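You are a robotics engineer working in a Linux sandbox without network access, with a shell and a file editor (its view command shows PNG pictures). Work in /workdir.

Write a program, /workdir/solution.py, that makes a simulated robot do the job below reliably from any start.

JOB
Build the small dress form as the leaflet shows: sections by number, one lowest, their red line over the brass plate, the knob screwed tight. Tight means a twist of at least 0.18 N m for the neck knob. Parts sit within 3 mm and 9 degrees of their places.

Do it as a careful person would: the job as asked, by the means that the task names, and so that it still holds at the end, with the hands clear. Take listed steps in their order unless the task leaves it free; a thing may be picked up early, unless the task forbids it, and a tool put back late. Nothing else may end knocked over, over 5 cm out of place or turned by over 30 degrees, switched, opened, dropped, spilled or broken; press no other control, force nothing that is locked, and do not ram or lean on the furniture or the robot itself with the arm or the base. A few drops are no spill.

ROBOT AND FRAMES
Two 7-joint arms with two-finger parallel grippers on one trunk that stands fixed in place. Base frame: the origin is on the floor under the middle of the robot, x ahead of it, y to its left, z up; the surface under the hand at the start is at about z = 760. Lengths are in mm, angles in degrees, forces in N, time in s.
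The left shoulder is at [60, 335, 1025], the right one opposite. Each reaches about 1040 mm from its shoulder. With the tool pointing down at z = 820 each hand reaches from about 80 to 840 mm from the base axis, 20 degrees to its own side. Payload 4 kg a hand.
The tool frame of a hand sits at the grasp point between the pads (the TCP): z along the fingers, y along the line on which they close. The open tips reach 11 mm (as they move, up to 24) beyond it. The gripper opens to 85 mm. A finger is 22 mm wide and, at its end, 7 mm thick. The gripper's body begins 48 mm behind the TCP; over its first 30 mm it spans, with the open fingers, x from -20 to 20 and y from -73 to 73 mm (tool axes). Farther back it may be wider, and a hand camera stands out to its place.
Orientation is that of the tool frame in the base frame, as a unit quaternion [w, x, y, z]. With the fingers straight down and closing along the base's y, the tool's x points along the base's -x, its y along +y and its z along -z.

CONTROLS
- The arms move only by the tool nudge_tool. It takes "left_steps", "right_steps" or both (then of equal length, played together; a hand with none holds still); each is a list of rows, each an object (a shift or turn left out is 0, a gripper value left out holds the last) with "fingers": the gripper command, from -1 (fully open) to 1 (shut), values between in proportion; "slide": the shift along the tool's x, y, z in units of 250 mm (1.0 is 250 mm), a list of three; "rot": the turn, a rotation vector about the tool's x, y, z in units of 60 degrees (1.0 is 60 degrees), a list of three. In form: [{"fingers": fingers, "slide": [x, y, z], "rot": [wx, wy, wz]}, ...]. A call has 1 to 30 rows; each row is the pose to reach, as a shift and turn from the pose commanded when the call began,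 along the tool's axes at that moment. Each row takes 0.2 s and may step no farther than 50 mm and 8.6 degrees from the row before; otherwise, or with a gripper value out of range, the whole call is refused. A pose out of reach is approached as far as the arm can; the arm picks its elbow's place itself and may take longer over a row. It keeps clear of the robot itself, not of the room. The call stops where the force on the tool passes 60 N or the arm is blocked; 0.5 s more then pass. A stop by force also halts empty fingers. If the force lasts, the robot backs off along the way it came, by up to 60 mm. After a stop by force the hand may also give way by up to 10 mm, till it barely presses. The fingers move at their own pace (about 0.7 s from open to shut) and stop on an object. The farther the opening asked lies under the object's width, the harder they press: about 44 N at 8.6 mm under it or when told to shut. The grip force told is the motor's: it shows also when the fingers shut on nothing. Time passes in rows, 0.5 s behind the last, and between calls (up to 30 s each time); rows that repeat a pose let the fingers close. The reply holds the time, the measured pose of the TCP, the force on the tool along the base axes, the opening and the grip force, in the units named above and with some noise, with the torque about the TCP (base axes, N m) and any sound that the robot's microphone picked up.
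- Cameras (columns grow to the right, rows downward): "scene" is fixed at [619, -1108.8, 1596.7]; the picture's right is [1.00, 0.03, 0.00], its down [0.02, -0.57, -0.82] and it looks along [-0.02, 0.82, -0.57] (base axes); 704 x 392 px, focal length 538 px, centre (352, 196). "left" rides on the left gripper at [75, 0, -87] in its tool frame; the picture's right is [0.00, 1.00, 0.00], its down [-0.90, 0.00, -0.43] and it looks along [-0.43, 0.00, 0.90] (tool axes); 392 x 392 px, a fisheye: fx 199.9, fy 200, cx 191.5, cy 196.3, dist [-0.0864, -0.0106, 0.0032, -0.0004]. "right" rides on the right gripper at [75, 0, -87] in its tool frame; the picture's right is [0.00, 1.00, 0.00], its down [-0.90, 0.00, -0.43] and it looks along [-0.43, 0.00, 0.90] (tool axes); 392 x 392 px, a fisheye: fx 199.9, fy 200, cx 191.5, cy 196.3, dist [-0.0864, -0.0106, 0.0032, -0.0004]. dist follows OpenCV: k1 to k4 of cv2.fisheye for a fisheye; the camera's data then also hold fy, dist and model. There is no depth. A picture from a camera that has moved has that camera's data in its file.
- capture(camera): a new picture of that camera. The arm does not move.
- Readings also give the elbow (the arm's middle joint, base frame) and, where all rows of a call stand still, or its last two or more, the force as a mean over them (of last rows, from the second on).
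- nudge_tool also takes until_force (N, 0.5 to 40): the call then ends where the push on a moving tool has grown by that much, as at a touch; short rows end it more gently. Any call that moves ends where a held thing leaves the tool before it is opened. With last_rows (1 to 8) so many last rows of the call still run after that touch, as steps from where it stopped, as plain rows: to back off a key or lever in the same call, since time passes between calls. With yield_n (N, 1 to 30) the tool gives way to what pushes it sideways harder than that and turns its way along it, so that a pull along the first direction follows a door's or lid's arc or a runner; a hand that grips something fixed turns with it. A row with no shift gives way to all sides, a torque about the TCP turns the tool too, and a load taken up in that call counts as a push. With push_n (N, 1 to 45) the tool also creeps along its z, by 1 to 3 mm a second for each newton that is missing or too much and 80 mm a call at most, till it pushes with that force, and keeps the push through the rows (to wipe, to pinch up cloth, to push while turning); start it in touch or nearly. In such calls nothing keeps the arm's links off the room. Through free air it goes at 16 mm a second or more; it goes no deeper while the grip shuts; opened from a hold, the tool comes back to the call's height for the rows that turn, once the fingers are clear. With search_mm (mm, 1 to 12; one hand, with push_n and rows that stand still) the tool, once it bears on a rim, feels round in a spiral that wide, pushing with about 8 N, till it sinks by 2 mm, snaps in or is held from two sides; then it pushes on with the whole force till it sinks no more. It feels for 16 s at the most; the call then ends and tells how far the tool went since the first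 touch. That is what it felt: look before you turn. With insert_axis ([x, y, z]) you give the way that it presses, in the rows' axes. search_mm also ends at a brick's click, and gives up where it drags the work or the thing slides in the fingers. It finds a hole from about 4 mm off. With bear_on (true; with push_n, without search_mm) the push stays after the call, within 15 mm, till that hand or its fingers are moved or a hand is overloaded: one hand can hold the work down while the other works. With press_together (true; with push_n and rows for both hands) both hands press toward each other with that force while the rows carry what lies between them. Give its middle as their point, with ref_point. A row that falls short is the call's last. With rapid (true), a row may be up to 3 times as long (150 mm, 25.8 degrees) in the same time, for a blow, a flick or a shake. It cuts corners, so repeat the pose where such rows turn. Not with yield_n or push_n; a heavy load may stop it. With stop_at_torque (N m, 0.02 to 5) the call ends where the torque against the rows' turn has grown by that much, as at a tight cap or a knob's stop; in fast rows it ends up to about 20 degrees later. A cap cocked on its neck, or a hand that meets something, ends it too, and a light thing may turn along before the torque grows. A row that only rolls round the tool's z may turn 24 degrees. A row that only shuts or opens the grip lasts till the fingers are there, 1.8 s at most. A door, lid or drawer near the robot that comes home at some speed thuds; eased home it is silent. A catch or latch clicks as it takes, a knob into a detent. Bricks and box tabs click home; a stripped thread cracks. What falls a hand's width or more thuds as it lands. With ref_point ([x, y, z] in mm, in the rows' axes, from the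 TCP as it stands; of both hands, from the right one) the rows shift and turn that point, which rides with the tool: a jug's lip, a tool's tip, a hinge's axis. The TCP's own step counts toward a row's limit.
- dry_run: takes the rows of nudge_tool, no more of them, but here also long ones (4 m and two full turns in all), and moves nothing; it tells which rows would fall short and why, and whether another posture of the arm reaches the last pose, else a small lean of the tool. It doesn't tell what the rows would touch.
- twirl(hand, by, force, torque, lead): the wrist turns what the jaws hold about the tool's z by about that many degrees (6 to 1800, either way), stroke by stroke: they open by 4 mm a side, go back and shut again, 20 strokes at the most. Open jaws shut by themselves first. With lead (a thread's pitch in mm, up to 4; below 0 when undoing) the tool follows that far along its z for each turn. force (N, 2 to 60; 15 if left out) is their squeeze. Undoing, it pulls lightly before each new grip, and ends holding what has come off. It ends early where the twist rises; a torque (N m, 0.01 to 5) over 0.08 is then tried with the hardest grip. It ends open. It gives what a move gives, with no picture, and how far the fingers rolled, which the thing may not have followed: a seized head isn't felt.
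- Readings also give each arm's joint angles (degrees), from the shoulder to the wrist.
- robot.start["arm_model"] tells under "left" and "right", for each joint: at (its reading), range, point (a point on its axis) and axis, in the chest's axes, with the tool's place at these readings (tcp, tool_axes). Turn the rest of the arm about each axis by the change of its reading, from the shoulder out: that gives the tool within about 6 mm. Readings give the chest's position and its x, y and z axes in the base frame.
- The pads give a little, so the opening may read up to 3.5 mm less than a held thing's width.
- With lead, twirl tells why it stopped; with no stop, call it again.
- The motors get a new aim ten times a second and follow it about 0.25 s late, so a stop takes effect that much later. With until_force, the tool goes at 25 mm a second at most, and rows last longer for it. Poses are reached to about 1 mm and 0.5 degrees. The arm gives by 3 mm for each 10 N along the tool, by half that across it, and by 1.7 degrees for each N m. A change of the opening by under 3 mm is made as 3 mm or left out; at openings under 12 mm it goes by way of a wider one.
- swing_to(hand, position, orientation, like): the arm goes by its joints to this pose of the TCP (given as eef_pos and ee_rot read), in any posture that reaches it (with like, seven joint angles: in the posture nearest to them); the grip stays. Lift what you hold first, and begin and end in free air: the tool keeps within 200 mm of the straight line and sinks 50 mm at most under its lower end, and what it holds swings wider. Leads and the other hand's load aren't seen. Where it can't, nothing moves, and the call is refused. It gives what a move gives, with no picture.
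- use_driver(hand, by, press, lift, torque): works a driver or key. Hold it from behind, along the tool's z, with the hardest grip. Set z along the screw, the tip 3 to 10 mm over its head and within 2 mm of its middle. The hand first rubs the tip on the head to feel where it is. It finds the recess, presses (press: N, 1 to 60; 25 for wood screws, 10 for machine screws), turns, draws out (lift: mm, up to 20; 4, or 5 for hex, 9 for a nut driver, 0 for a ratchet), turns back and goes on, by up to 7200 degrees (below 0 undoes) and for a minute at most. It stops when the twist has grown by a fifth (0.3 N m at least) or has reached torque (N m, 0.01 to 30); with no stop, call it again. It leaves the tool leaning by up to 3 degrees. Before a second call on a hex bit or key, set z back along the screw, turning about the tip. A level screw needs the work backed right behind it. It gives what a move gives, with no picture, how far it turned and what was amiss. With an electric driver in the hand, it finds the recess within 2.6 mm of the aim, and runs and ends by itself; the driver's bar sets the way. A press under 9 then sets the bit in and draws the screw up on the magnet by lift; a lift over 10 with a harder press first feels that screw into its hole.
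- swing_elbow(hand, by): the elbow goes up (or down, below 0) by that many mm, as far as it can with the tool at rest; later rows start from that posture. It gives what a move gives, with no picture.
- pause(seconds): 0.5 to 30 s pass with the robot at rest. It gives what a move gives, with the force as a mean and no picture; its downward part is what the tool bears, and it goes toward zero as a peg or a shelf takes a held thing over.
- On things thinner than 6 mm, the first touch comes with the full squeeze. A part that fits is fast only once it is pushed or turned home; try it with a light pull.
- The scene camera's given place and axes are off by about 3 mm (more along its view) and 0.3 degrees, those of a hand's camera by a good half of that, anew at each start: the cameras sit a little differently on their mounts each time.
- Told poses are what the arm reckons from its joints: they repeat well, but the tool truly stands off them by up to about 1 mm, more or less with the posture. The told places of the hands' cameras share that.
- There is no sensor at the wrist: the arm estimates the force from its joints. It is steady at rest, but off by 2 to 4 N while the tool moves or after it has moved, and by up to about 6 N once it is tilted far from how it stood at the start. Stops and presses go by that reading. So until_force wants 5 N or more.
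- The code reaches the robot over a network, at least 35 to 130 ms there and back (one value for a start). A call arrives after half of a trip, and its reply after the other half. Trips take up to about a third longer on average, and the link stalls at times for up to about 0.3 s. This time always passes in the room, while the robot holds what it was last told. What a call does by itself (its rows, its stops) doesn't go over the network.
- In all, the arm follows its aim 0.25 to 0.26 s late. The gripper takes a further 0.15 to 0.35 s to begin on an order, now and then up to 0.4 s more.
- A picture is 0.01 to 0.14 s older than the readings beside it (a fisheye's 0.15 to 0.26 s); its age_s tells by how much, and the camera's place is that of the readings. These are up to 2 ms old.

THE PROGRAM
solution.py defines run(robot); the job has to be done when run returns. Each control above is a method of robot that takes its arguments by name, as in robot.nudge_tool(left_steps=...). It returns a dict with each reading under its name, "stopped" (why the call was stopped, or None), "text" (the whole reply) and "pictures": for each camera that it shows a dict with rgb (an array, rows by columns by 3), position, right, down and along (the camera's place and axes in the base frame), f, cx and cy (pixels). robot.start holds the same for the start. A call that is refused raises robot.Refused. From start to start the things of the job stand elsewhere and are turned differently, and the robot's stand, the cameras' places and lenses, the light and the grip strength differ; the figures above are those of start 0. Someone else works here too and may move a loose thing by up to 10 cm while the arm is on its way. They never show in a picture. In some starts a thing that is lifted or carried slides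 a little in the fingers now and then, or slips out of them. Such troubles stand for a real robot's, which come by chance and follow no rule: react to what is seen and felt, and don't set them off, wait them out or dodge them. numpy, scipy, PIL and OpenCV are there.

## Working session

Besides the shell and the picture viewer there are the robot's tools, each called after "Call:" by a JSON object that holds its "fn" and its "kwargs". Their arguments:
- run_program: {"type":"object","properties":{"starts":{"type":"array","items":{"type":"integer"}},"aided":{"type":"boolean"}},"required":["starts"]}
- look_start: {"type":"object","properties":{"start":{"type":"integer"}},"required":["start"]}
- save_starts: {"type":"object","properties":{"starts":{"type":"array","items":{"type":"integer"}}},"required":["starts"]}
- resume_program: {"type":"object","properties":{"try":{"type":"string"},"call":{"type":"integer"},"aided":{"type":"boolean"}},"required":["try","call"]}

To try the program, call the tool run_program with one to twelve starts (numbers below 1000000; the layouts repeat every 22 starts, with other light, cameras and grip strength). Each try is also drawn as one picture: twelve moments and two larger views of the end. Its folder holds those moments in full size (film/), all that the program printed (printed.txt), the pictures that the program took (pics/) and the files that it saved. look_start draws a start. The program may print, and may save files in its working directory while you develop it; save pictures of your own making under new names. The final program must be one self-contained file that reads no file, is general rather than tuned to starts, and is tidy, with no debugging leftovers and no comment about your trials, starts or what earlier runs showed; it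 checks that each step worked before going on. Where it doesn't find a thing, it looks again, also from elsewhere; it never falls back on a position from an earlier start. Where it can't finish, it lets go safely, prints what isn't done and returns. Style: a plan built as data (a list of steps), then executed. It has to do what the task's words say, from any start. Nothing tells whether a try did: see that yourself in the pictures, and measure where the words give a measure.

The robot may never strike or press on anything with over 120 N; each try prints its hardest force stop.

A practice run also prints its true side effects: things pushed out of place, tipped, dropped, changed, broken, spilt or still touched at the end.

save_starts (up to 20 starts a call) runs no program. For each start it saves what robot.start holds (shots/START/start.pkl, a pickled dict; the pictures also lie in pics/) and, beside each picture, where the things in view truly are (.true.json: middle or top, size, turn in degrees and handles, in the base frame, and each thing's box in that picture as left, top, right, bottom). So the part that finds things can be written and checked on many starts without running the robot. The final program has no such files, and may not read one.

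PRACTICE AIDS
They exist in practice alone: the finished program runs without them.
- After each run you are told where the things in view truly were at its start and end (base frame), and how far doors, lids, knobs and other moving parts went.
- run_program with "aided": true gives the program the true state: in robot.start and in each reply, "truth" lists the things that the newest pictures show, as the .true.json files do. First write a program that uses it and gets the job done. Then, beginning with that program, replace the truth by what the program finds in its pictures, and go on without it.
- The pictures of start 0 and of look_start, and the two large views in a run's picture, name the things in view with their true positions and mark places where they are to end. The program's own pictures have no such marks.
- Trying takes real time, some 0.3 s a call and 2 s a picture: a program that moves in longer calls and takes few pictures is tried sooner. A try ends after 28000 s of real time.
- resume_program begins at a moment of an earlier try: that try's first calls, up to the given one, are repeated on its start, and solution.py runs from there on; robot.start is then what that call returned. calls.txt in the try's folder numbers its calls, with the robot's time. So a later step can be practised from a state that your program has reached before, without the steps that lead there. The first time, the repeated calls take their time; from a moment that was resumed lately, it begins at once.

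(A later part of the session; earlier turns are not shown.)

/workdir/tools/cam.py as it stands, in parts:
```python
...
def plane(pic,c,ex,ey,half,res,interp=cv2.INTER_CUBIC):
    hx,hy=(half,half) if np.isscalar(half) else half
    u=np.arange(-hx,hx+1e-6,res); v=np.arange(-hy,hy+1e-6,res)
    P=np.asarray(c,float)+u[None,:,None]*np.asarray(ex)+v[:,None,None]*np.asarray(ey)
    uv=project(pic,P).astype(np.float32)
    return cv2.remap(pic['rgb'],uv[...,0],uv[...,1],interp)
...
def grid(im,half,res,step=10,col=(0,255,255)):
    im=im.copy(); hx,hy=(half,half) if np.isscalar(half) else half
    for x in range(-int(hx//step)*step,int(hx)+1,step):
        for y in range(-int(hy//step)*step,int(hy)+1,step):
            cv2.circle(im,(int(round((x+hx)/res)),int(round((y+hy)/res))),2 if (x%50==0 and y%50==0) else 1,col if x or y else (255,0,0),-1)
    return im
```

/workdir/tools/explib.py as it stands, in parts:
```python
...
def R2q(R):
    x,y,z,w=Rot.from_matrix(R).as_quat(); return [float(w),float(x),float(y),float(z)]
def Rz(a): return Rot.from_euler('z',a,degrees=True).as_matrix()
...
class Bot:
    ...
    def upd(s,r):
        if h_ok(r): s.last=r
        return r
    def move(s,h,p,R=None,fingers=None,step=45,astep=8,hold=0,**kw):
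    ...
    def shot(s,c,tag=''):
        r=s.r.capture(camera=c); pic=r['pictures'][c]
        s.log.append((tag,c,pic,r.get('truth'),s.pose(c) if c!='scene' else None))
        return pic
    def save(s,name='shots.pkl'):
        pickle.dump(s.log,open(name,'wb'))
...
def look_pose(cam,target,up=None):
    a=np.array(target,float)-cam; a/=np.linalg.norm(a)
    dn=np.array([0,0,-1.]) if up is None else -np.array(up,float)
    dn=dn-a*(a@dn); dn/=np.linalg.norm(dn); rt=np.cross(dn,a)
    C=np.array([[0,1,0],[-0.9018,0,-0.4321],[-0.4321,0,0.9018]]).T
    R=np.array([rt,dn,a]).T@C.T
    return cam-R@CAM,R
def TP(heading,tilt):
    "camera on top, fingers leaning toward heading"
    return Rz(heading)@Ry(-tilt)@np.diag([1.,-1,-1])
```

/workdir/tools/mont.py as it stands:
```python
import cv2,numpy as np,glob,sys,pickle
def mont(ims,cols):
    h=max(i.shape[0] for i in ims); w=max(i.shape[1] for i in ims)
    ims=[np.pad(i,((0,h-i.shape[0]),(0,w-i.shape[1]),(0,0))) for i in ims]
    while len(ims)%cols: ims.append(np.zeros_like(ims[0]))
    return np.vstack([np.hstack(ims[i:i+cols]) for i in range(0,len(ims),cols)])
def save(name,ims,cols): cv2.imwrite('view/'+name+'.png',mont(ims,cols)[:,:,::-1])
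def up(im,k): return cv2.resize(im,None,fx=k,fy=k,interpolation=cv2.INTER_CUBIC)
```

View /workdir/view/a.png

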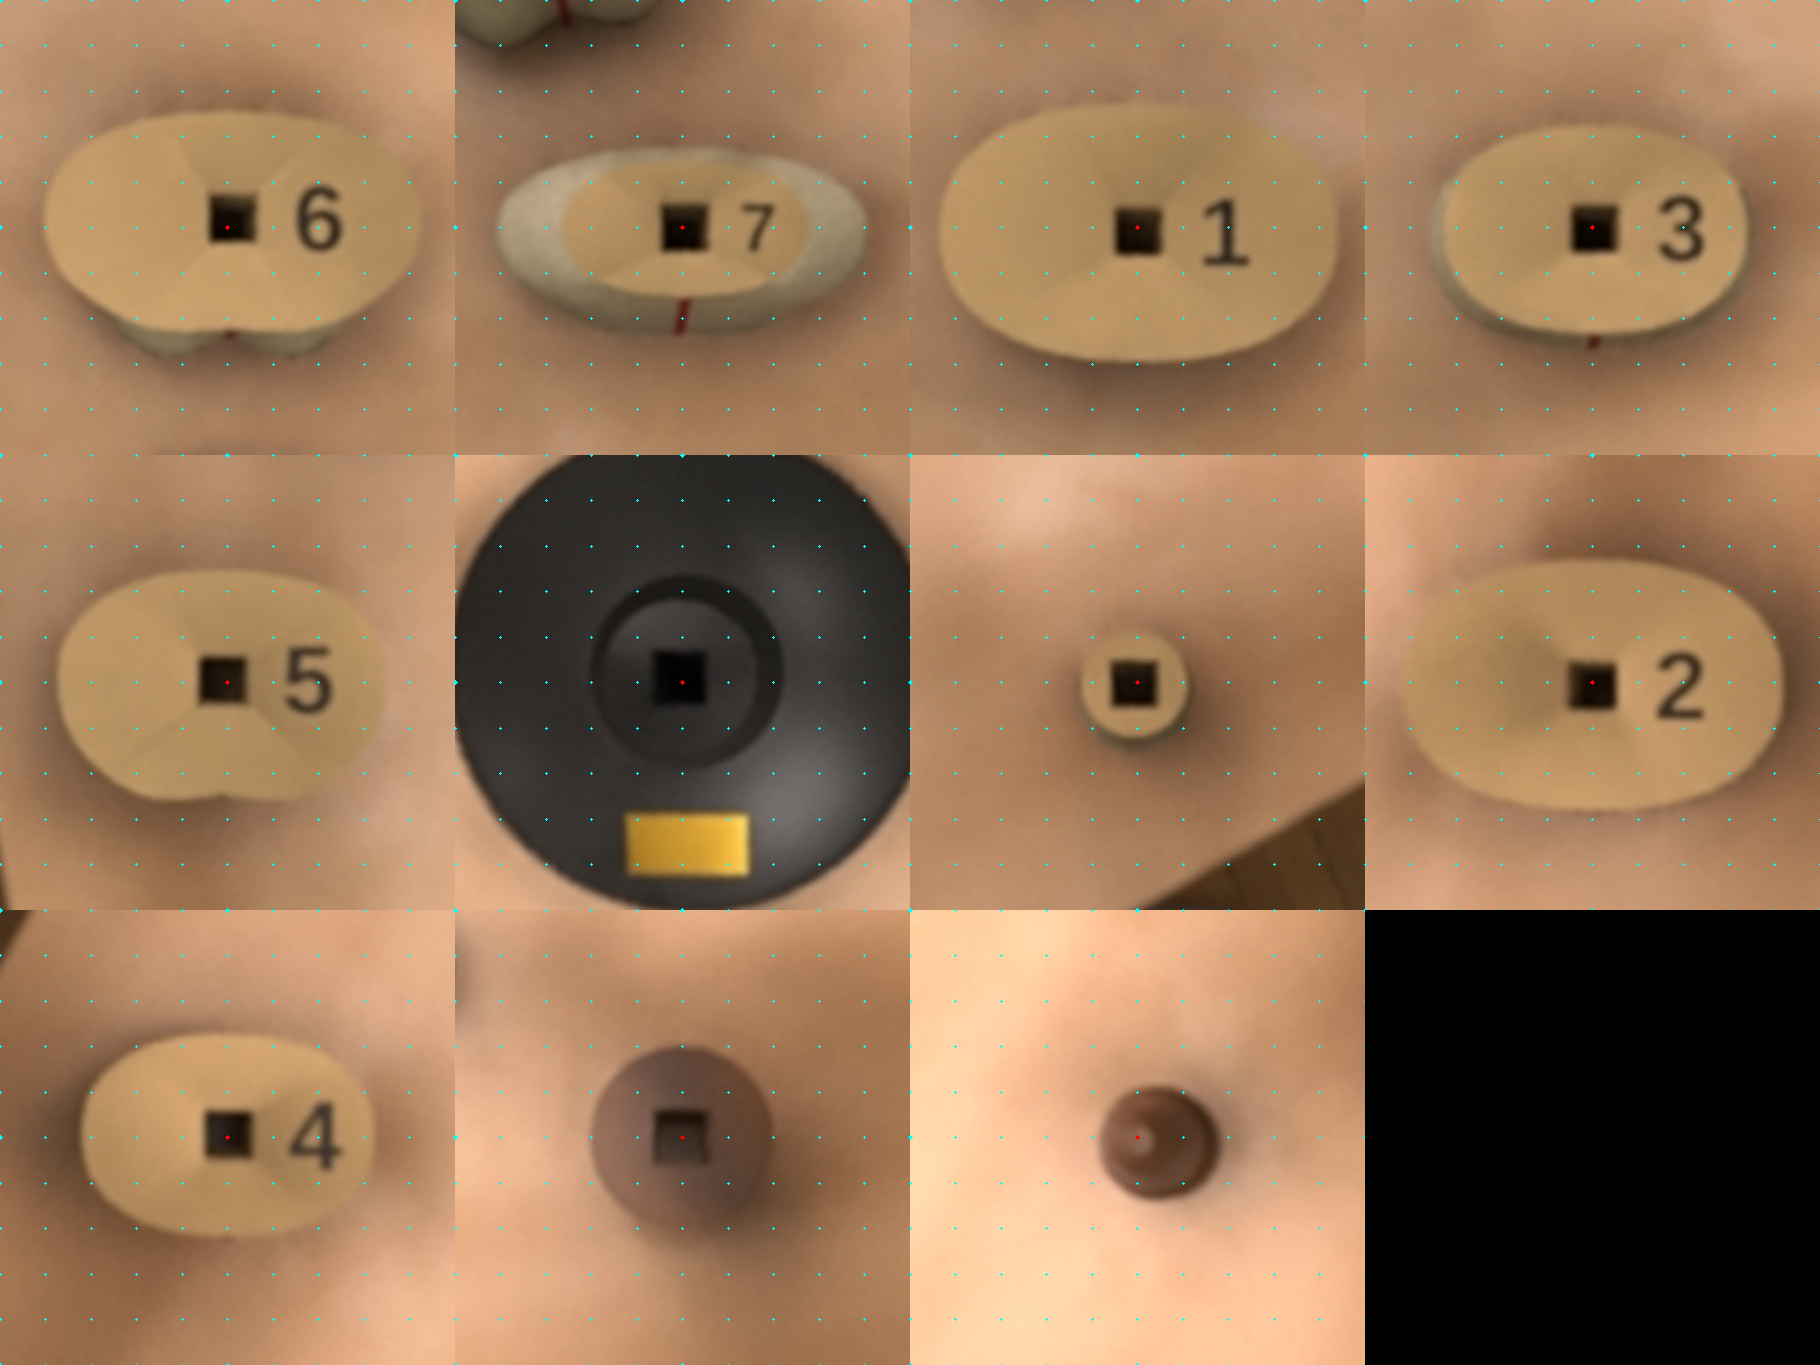

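```bash
cd /workdir; cat >> tools/explib.py <<'E'
def G(gap): return float(np.clip(1-gap/42.6,-1,1))
def grip(b,h,f,n=2):
    r=b.upd(b.r.nudge_tool(**{h+'_steps':[{'fingers':f}]*n})); print(h,'grip',r[h+'_finger_gap'],r[h+'_gripper_force'],r[h+'_wrist_force'],r['stopped']); return r
def swing(b,h,p,R,**k):
    r=b.upd(b.r.swing_to(hand=h,position=[float(x) for x in p],orientation=R2q(R),**k)); print(h,'swing',r[h+'_joint angles'],r['clock']); return r
def truth(b,c='scene'):
    r=b.r.capture(camera=c); return {t['name']:t for t in r['truth']}
E
cat > tools/e4.py <<'E'
def run(robot):
    b=Bot(robot); h='right'
    T={t['name']:t for t in robot.start['truth']}
    swing(b,'left',[450,250,1080],TP(-30,30))
    swing(b,h,[450,-250,1050],TP(20,10))
    for gap in (85,70,55,40,25,0):
        b.move(h,[540,-310,800],TP(20,0),fingers=G(gap),hold=4)
        r=b.move(h,[540,-310,760],step=2,until_force=6); print(gap,r[h+'_eef_pos'],r[h+'_wrist_force'])
    b.move(h,[540,-310,880],fingers=G(55))
    F=np.array(T['form foot']['centre'],float)
    b.move(h,[F[0],F[1],880],TP(30,0)); b.shot(h,'foot')
    b.move(h,[F[0],F[1],806],step=15,hold=1); b.shot(h,'foot')
    grip(b,h,1)
    print(robot.pause(seconds=1)['text'])
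    b.move(h,[F[0],F[1],850],step=10)
    print(robot.pause(seconds=1)['text'])
    b.move('left',[F[0]-40,F[1]+70,850],TP(-60,65)); b.shot('left','footside')
    b.move('left',[450,250,1080],TP(-30,30))
    b.move(h,[F[0]-60,F[1]+10,850],TP(70,0),step=10)
    b.move(h,[F[0]-60,F[1]+10,812],step=10)
    b.move(h,[F[0]-60,F[1]+10,800],step=2,until_force=10)
    grip(b,h,G(55)); b.move(h,[F[0]-60,F[1]+10,900],fingers=G(35))
    print(truth(b)['form foot'])
    P=np.array(T['form pole']['centre'],float); y=T['form pole']['yaw']-90
    b.move(h,[P[0],P[1],830],TP(y,0),hold=1); b.shot(h,'pole')
    b.move(h,[P[0],P[1],786],step=10,hold=1); b.shot(h,'pole')
    grip(b,h,1); print(robot.pause(seconds=1)['text'])
    b.move(h,[P[0],P[1],830],step=10); b.shot(h,'poleheld'); print(robot.pause(seconds=1)['text'])
    b.move(h,[600,-150,1000]); b.move(h,[650,-100,1000],TP(30,90),hold=1); b.shot(h,'poleheld')
    for z in (880,1000,1120):
        for hd in (-60,):
            c=np.array([650,-100,z])+Rz(30)@np.array([15,0,0])
            p,R=look_pose(c-Rz(hd)@np.array([135,0,-20]),c)
            b.move('left',p,R,hold=1); b.shot('left','polev')
    b.shot('scene'); print(truth(b)['form pole'])
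    b.save()
E
cat tools/explib.py tools/e4.py > solution.py
```

```text
(no output)
```

Call:
{"fn": "run_program", "kwargs": {"starts": [2], "aided": true}}

```text
start 2: the program ran to its end; ended at 96 s after 52 calls; force stops 0; side effects: df pole is still touched; picture: runs/007_start2/film.png
truly, at the start (base frame, mm): form foot middle [582.0, -27.0, 777.0], turned 146.0 degrees; form pole middle [734.0, -259.0, 770.0], turned 166.0 degrees; hem spacer middle [730.0, 4.0, 770.0], turned -13.0 degrees; hem section middle [326.0, 209.0, 772.0], turned -26.0 degrees; hip section middle [526.0, -196.0, 772.0], turned 32.0 degrees; belly section middle [588.0, 140.0, 771.0], turned -41.0 degrees; waist section middle [650.0, -294.0, 771.0], turned 163.0 degrees; rib section middle [353.0, 50.0, 771.0], turned 59.0 degrees; bust section middle [527.0, 231.0, 773.0], turned -45.0 degrees; shoulder section middle [437.0, 114.0, 773.0], turned -33.0 degrees; form neck middle [437.0, -112.0, 770.0], turned -91.0 degrees; neck knob middle [674.0, -129.0, 775.0], turned 27.0 degrees; leaflet middle [773.0, 260.0, 893.0], turned -63.0 degrees
truly, at the end (base frame, mm): form foot middle [581.0, -27.0, 777.0], turned 146.0 degrees; form pole middle [669.0, -96.0, 1012.0], turned 120.0 degrees; hem spacer middle [730.0, 4.0, 770.0], turned -13.0 degrees; hem section middle [326.0, 209.0, 772.0], turned -26.0 degrees; hip section middle [526.0, -196.0, 772.0], turned 32.0 degrees; waist section middle [650.0, -294.0, 771.0], turned 163.0 degrees; bust section middle [536.0, 226.0, 773.0], turned -45.0 degrees; shoulder section middle [437.0, 114.0, 773.0], turned -33.0 degrees; form neck middle [437.0, -112.0, 770.0], turned -91.0 degrees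; neck knob middle [674.0, -129.0, 775.0], turned 27.0 degrees; pole block middle [838.0, -284.0, 777.0], turned -68.0 degrees; leaflet middle [773.0, 260.0, 893.0], turned -63.0 degrees
 [16.0, 328.0, 1443.0]
right_eef_pos: [734.5, -258.9, 785.8]
right_ee_rot: [-0.003, 0.789, 0.615, 0.0]
right_wrist_force: [-0.8, -2.1, 1.4]
right_mean force: [-0.73, -2.08, 1.32]
right_ft_torque: [0.25, -0.11, 0.13]
right_finger_gap: 10.0
right_gripper_force: 23.4
right_joint angles: [4.8, 65.5, -3.0, 44.0, 2.7, 70.7, 68.9]
right_elbow: [442.0, -302.8, 1199.0]
chest position: [0.1, -0.1, 1024.9]
chest axes: [[1.0, 0.0, 0.0], [0.0, 1.0, 0.0], [0.0, 0.0, 1.0]]
right to [ 734. -259.  830.] err [-0.6  0.9  0.5] 0.15 stop None F [-2.0, -1.9, -2.0] gap 10.0 J [4.9, 62.7, -3.2, 41.9, 2.7, 75.6, 68.8] []
clock: 81.5
left_eef_pos: [449.5, 250.2, 1081.1]
left_ee_rot: [0.067, 0.933, -0.249, 0.25]
left_wrist_force: [-1.0, 0.8, -0.1]
left_mean force: [-0.89, 0.75, 0.0]
left_ft_torque: [-0.28, -0.18, -0.06]
left_finger_gap: 85.2
left_gripper_force: 0.0
left_joint angles: [-9.4, -5.9, -8.5, 113.2, -21.2, 48.2, 41.4]
left_elbow: [16.0, 328.0, 1443.0]
right_eef_pos: [733.3, -258.0, 829.9]
right_ee_rot: [-0.002, 0.789, 0.614, 0.0]
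right_wrist_force: [-1.9, -1.7, -2.1]
right_mean force: [-2.06, -1.91, -1.99]
right_ft_torque: [0.23, -0.31, -0.13]
right_finger_gap: 10.0
right_gripper_force: 22.7
right_joint angles: [4.9, 62.7, -3.2, 41.9, 2.7, 75.6, 68.8]
right_elbow: [433.0, -304.1, 1218.1]
chest position: [0.1, -0.1, 1024.9]
chest axes: [[1.0, 0.0, 0.0], [0.0, 1.0, 0.0], [0.0, 0.0, 1.0]]
right to [ 600 -150 1000] err [-0.9  0.2 -1.2] 0.16 stop None F [-0.3, -2.2, -1.1] gap 10.0 J [15.8, 38.0, -4.9, 60.9, 2.7, 81.2, 55.7] []
right to [ 650 -100 1000] err [-0.4  0.1 -0.3] 0.41 stop None F [-0.5, -2.5, -1.5] gap 10.0 J [-32.9, 89.9, -80.8, 127.3, 9.3, -64.7, 81.8] []
left to [648.1 -66.7 854. ] err [-10.6  22.1  23.4] 6.07 stop stopped in row 12 (left hand): the arm was blocked (hand on something outside); the commanded pose is now the measured one F [-1.4, 1.5, 0.7] gap 85.2 J [19.3, 75.7, 4.8, 100.1, -142.1, 101.3, 173.1] []
left to [648.1 -66.7 974. ] err [ 0.5  0.8 -3.3] 0.74 stop None F [-1.0, 2.2, 2.5] gap 85.2 J [19.6, 67.2, 3.2, 99.3, -141.1, 98.2, 168.4] []
left to [ 648.1  -66.7 1094. ] err [ 3.400e+00  1.000e-01 -1.085e+02] 9.51 stop stopped in row 4 (left hand): the arm was blocked (hand on the other arm); the commanded pose is now the measured one F [-1.0, 2.4, -0.8] gap 85.2 J [20.0, 58.9, 4.5, 103.8, -139.7, 87.4, 162.8] []
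{'name': 'form pole', 'centre': [669.0, -96.0, 1012.0], 'size': [30.0, 30.0, 246.0], 'yaw': 120.0, 'tilt': 3, 'foot_top_z': [888.0, 1136.0]}
```

```bash
cd /workdir; cat $(ls -d runs/* | tail -1)/printed.txt | grep -v -E "^(chest|left_|right_e|right_j|right_g)" | cut -c1-220
```

```text
left swing [-20.8, -5.7, -18.6, 113.0, -23.2, 48.7, 43.9] 5.8
right swing [20.3, 5.7, 11.3, 100.8, -3.3, 63.8, 12.2] 13.2
right to [ 540 -310  800] err [ 0.2 -0.9  0.5] 0.12 stop None F [-1.3, -1.6, -0.5] gap 85.2 J [10.0, 40.6, 12.3, 98.5, -12.0, 42.2, 28.3] []
right to [ 540 -310  760] err [ 0.1  0.4 11. ] 0.11 stop stopped in row 18 (right hand): the force on the tool changed by as much as was asked; the commanded pose now lies on the row's line, as far along as the tool got 
85 [540.1, -309.6, 771.0] [-2.0, -1.9, 1.4]
right to [ 540 -310  800] err [-0.3 -0.3  0.1] 0.08 stop None F [-0.7, -1.5, -1.0] gap 70.3 J [10.0, 40.5, 12.0, 98.6, -11.7, 42.1, 27.9] []
right to [ 540 -310  760] err [ 0.5  0.4 16.3] 0.11 stop stopped in row 14 (right hand): the force on the tool changed by as much as was asked; the commanded pose now lies on the row's line, as far along as the tool got 
70 [540.5, -309.6, 776.3] [-1.0, -1.8, 1.5]
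right to [ 540 -310  800] err [-0.7  0.   0.1] 0.08 stop None F [-0.4, -1.5, -0.4] gap 55.2 J [9.9, 40.5, 11.8, 98.7, -11.4, 42.0, 27.6] []
right to [ 540 -310  760] err [-0.1  0.  20. ] 0.16 stop stopped in row 14 (right hand): the force on the tool changed by as much as was asked; the commanded pose now lies on the row's line, as far along as the tool got 
55 [539.9, -310.0, 780.0] [-1.8, -1.5, 0.2]
right to [ 540 -310  800] err [ 0.  -0.1  0. ] 0.14 stop None F [-0.5, -2.3, -1.0] gap 40.4 J [9.7, 40.5, 11.5, 98.7, -11.2, 41.9, 27.5] []
right to [ 540 -310  760] err [ 0.4 -0.2 22.4] 0.11 stop stopped in row 11 (right hand): the force on the tool changed by as much as was asked; the commanded pose now lies on the row's line, as far along as the tool got 
40 [540.4, -310.2, 782.4] [-1.5, -1.9, 0.3]
right to [ 540 -310  800] err [-0.6 -0.4  0.2] 0.08 stop None F [-1.3, -1.6, 0.2] gap 25.2 J [9.6, 40.5, 11.4, 98.6, -11.0, 42.0, 27.3] []
right to [ 540 -310  760] err [ 0.2  0.2 23.8] 0.11 stop stopped in row 12 (right hand): the force on the tool changed by as much as was asked; the commanded pose now lies on the row's line, as far along as the tool got 
25 [540.2, -309.8, 783.8] [-1.6, -1.9, 1.7]
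right to [ 540 -310  800] err [-0.4  0.2  0.3] 0.14 stop None F [-0.4, -2.0, -1.4] gap 0.0 J [9.5, 40.4, 11.1, 98.8, -10.9, 41.7, 27.1] []
right to [ 540 -310  760] err [ 0.   0.  23.9] 0.0 stop stopped in row 10 (right hand): the force on the tool changed by as much as was asked; the commanded pose now lies on the row's line, as far along as the tool got F
0 [540.0, -310.0, 783.9] [-0.9, -2.0, 0.0]
right to [ 540 -310  880] err [-0.6 -0.6  0.3] 0.26 stop None F [-0.4, -2.1, 0.7] gap 55.2 J [10.1, 32.8, 12.2, 94.6, -8.4, 53.2, 25.1] []
right to [582. -27. 880.] err [-0.8  1.4 -0.2] 0.45 stop None F [-1.1, -2.1, 0.5] gap 55.2 J [34.6, 48.1, 9.5, 63.9, -7.6, 68.9, 4.8] []
right to [582. -27. 806.] err [ 0.4 -0.2 -0.4] 0.27 stop None F [-0.6, -1.8, 0.7] gap 55.2 J [34.0, 53.1, 8.6, 68.3, -8.1, 59.5, 5.5] []
right grip 40.0 22.5 [-1.5, -2.4, 3.0] None
clock: 52.4
right_wrist_force: [-1.6, -2.5, 3.2]
right_mean force: [-1.62, -2.48, 3.29]
right_ft_torque: [0.36, 0.03, -0.02]
right_finger_gap: 40.0
right to [582. -27. 850.] err [  1.1   0.  -15.8] 0.2 stop stopped in row 4 (right hand): the held thing left the tool; the commanded pose is now the measured one F [-0.7, -2.1, -0.4] gap 0.0 J [34.0, 50.9, 8.6, 67.1, -7
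clock: 55.1
right_wrist_force: [-0.8, -2.4, -0.1]
right_mean force: [-0.8, -2.34, -0.05]
right_ft_torque: [0.21, -0.04, -0.11]
right_finger_gap: 0.0
left to [542.  43. 850.] err [ 0.4  0.1 -0.5] 0.24 stop None F [-0.4, 2.1, 1.6] gap 85.2 J [9.2, 50.2, 2.7, 126.0, -125.6, 64.5, 175.5] []
left to [ 450  250 1080] err [-0.1  1.9  0.8] 0.38 stop None F [0.0, 1.1, -0.5] gap 85.2 J [-9.5, -5.9, -8.4, 113.4, -21.4, 48.0, 41.5] []
right to [522. -17. 850.] err [-0.3 -0.1  0.2] 0.17 stop None F [-1.4, -1.0, -0.9] gap 0.0 J [33.1, 44.0, -1.7, 78.4, 1.5, 57.5, 35.0] []
right to [522. -17. 812.] err [ 0.1  0.4 -0.6] 0.19 stop None F [-1.0, -1.6, 0.4] gap 0.0 J [33.1, 47.2, -1.8, 80.1, 1.7, 52.8, 34.8] []
right to [522. -17. 800.] err [ 0.2 -0.2  0.4] 0.0 stop None F [-0.8, -0.7, -0.1] gap 0.0 J [33.0, 48.1, -1.8, 80.6, 1.7, 51.3, 34.7] []
right grip 54.8 0.0 [-0.7, -0.7, -0.1] None
right to [522. -17. 900.] err [-0.6  0.1  0.4] 0.11 stop None F [0.0, -1.7, -0.6] gap 34.8 J [32.7, 40.5, -2.5, 75.0, 1.8, 64.4, 34.7] []
{'name': 'form foot', 'centre': [581.0, -27.0, 777.0], 'size': [128.0, 128.0, 34.0], 'yaw': 146.0, 'tilt': 0, 'foot_top_z': [760.0, 794.0]}
right to [ 734. -259.  830.] err [ 0.3 -0.4 -0.7] 0.32 stop None F [-1.8, -2.7, -0.5] gap 34.8 J [4.8, 62.9, -3.0, 41.6, 2.5, 75.7, 69.0] []
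right to [ 734. -259.  786.] err [ 0.5  0.  -0.2] 0.0 stop None F [-1.1, -2.2, 1.2] gap 34.8 J [4.8, 65.5, -3.0, 44.0, 2.6, 70.7, 68.9] []
right grip 10.0 22.8 [-0.9, -1.9, 1.3] None
clock: 78.1
right_wrist_force: [-0.8, -2.1, 1.4]
right_mean force: [-0.73, -2.08, 1.32]
right_ft_torque: [0.25, -0.11, 0.13]
right_finger_gap: 10.0
right to [ 734. -259.  830.] err [-0.6  0.9  0.5] 0.15 stop None F [-2.0, -1.9, -2.0] gap 10.0 J [4.9, 62.7, -3.2, 41.9, 2.7, 75.6, 68.8] []
clock: 81.5
right_wrist_force: [-1.9, -1.7, -2.1]
right_mean force: [-2.06, -1.91, -1.99]
right_ft_torque: [0.23, -0.31, -0.13]
right_finger_gap: 10.0
right to [ 600 -150 1000] err [-0.9  0.2 -1.2] 0.16 stop None F [-0.3, -2.2, -1.1] gap 10.0 J [15.8, 38.0, -4.9, 60.9, 2.7, 81.2, 55.7] []
right to [ 650 -100 1000] err [-0.4  0.1 -0.3] 0.41 stop None F [-0.5, -2.5, -1.5] gap 10.0 J [-32.9, 89.9, -80.8, 127.3, 9.3, -64.7, 81.8] []
left to [648.1 -66.7 854. ] err [-10.6  22.1  23.4] 6.07 stop stopped in row 12 (left hand): the arm was blocked (hand on something outside); the commanded pose is now the measured one F [-1.4, 1.5, 0.7] gap 85.2 J [19.3
left to [648.1 -66.7 974. ] err [ 0.5  0.8 -3.3] 0.74 stop None F [-1.0, 2.2, 2.5] gap 85.2 J [19.6, 67.2, 3.2, 99.3, -141.1, 98.2, 168.4] []
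left to [ 648.1  -66.7 1094. ] err [ 3.400e+00  1.000e-01 -1.085e+02] 9.51 stop stopped in row 4 (left hand): the arm was blocked (hand on the other arm); the commanded pose is now the measured one F [-1.0, 2.4, -0.8] ga
{'name': 'form pole', 'centre': [669.0, -96.0, 1012.0], 'size': [30.0, 30.0, 246.0], 'yaw': 120.0, 'tilt': 3, 'foot_top_z': [888.0, 1136.0]}
```

```bash
cd /workdir; python3 -c "
import sys; sys.path.insert(0,'tools')
from mont import *
L=pickle.load(open('runs/007_start2/shots.pkl','rb'))
print([l[0] for l in L])
save('a',[up(L[i][2]['rgb'],1.6) for i in (1,2,3,4,5,6,7,8,9)],3)
"
```

```text
['foot', 'foot', 'footside', 'pole', 'pole', 'poleheld', 'poleheld', 'polev', 'polev', 'polev', '']
```

View /workdir/view/a.png

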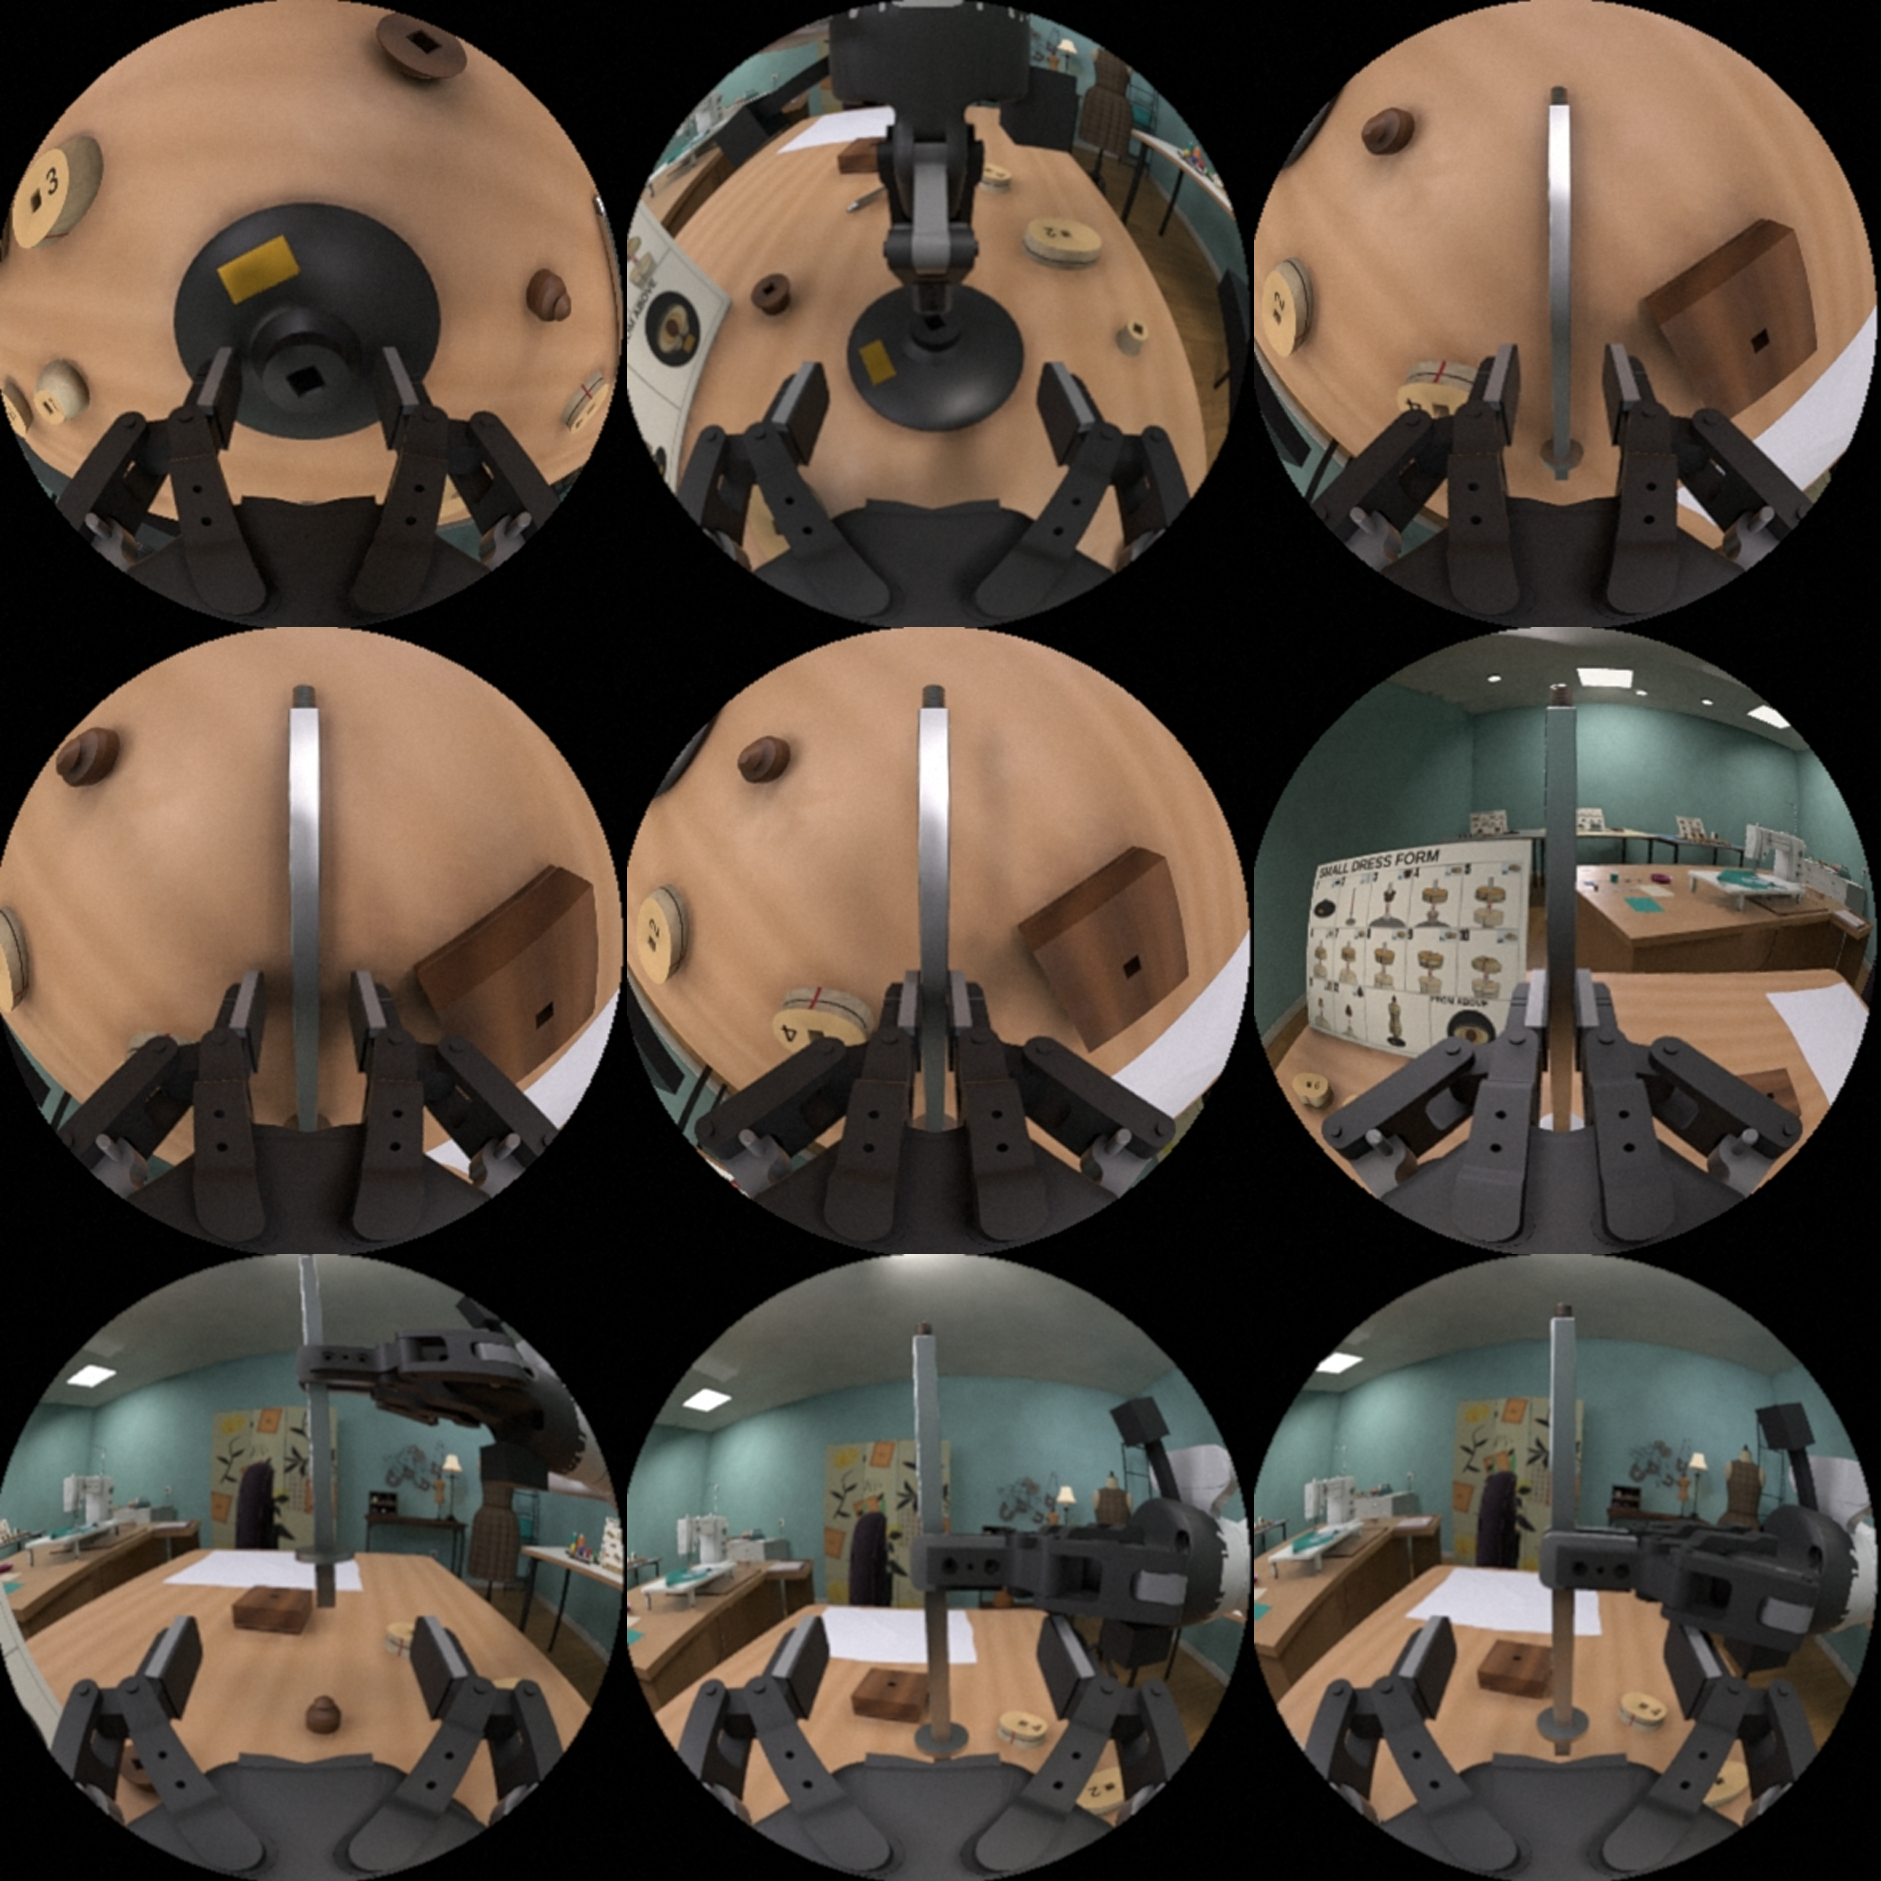

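```bash
cd /workdir; python3 -c "
import sys; sys.path.insert(0,'tools')
from mont import *; from cam import *; from explib import *
L=pickle.load(open('runs/006_start1/shots.pkl','rb'))
R=TP(0,90); p=np.array([600,-120,1000.])
ims=[grid(plane(L[2][2],p-R[:,2]*100,-R[:,2],-R[:,0],(150,120),.33),(150,120),.33)]
R2=R@Rz(90)
ims+=[grid(plane(L[i][2],p-R2[:,2]*100,-R2[:,2],[0,0,-1],(150,120),.33),(150,120),.33) for i in (3,5)]
L=pickle.load(open('runs/007_start2/shots.pkl','rb'))
R=TP(30,90); p=np.array([650,-100,1000.])
ims+=[grid(plane(L[8][2],p-R[:,2]*100,-R[:,2],-R[:,0],(150,120),.33),(150,120),.33)]
save('a',ims,2)
pc=np.array([669.0, -96.0, 1012.0])
ims=[grid(plane(L[4][2],[734,-259,775],Rz(76)[:,0],Rz(76)[:,1],(140,25),.16),(140,25),.16),
grid(plane(L[3][2],[734,-259,775],Rz(76)[:,0],Rz(76)[:,1],(140,25),.16),(140,25),.16)]
ims+=[grid(plane(L[i][2],pc,[0,0,1],Rz(30)[:,0],(140,25),.16),(140,25),.16) for i in (7,8,9)]
save('b',ims,1)
"
```

```text
(no output)
```

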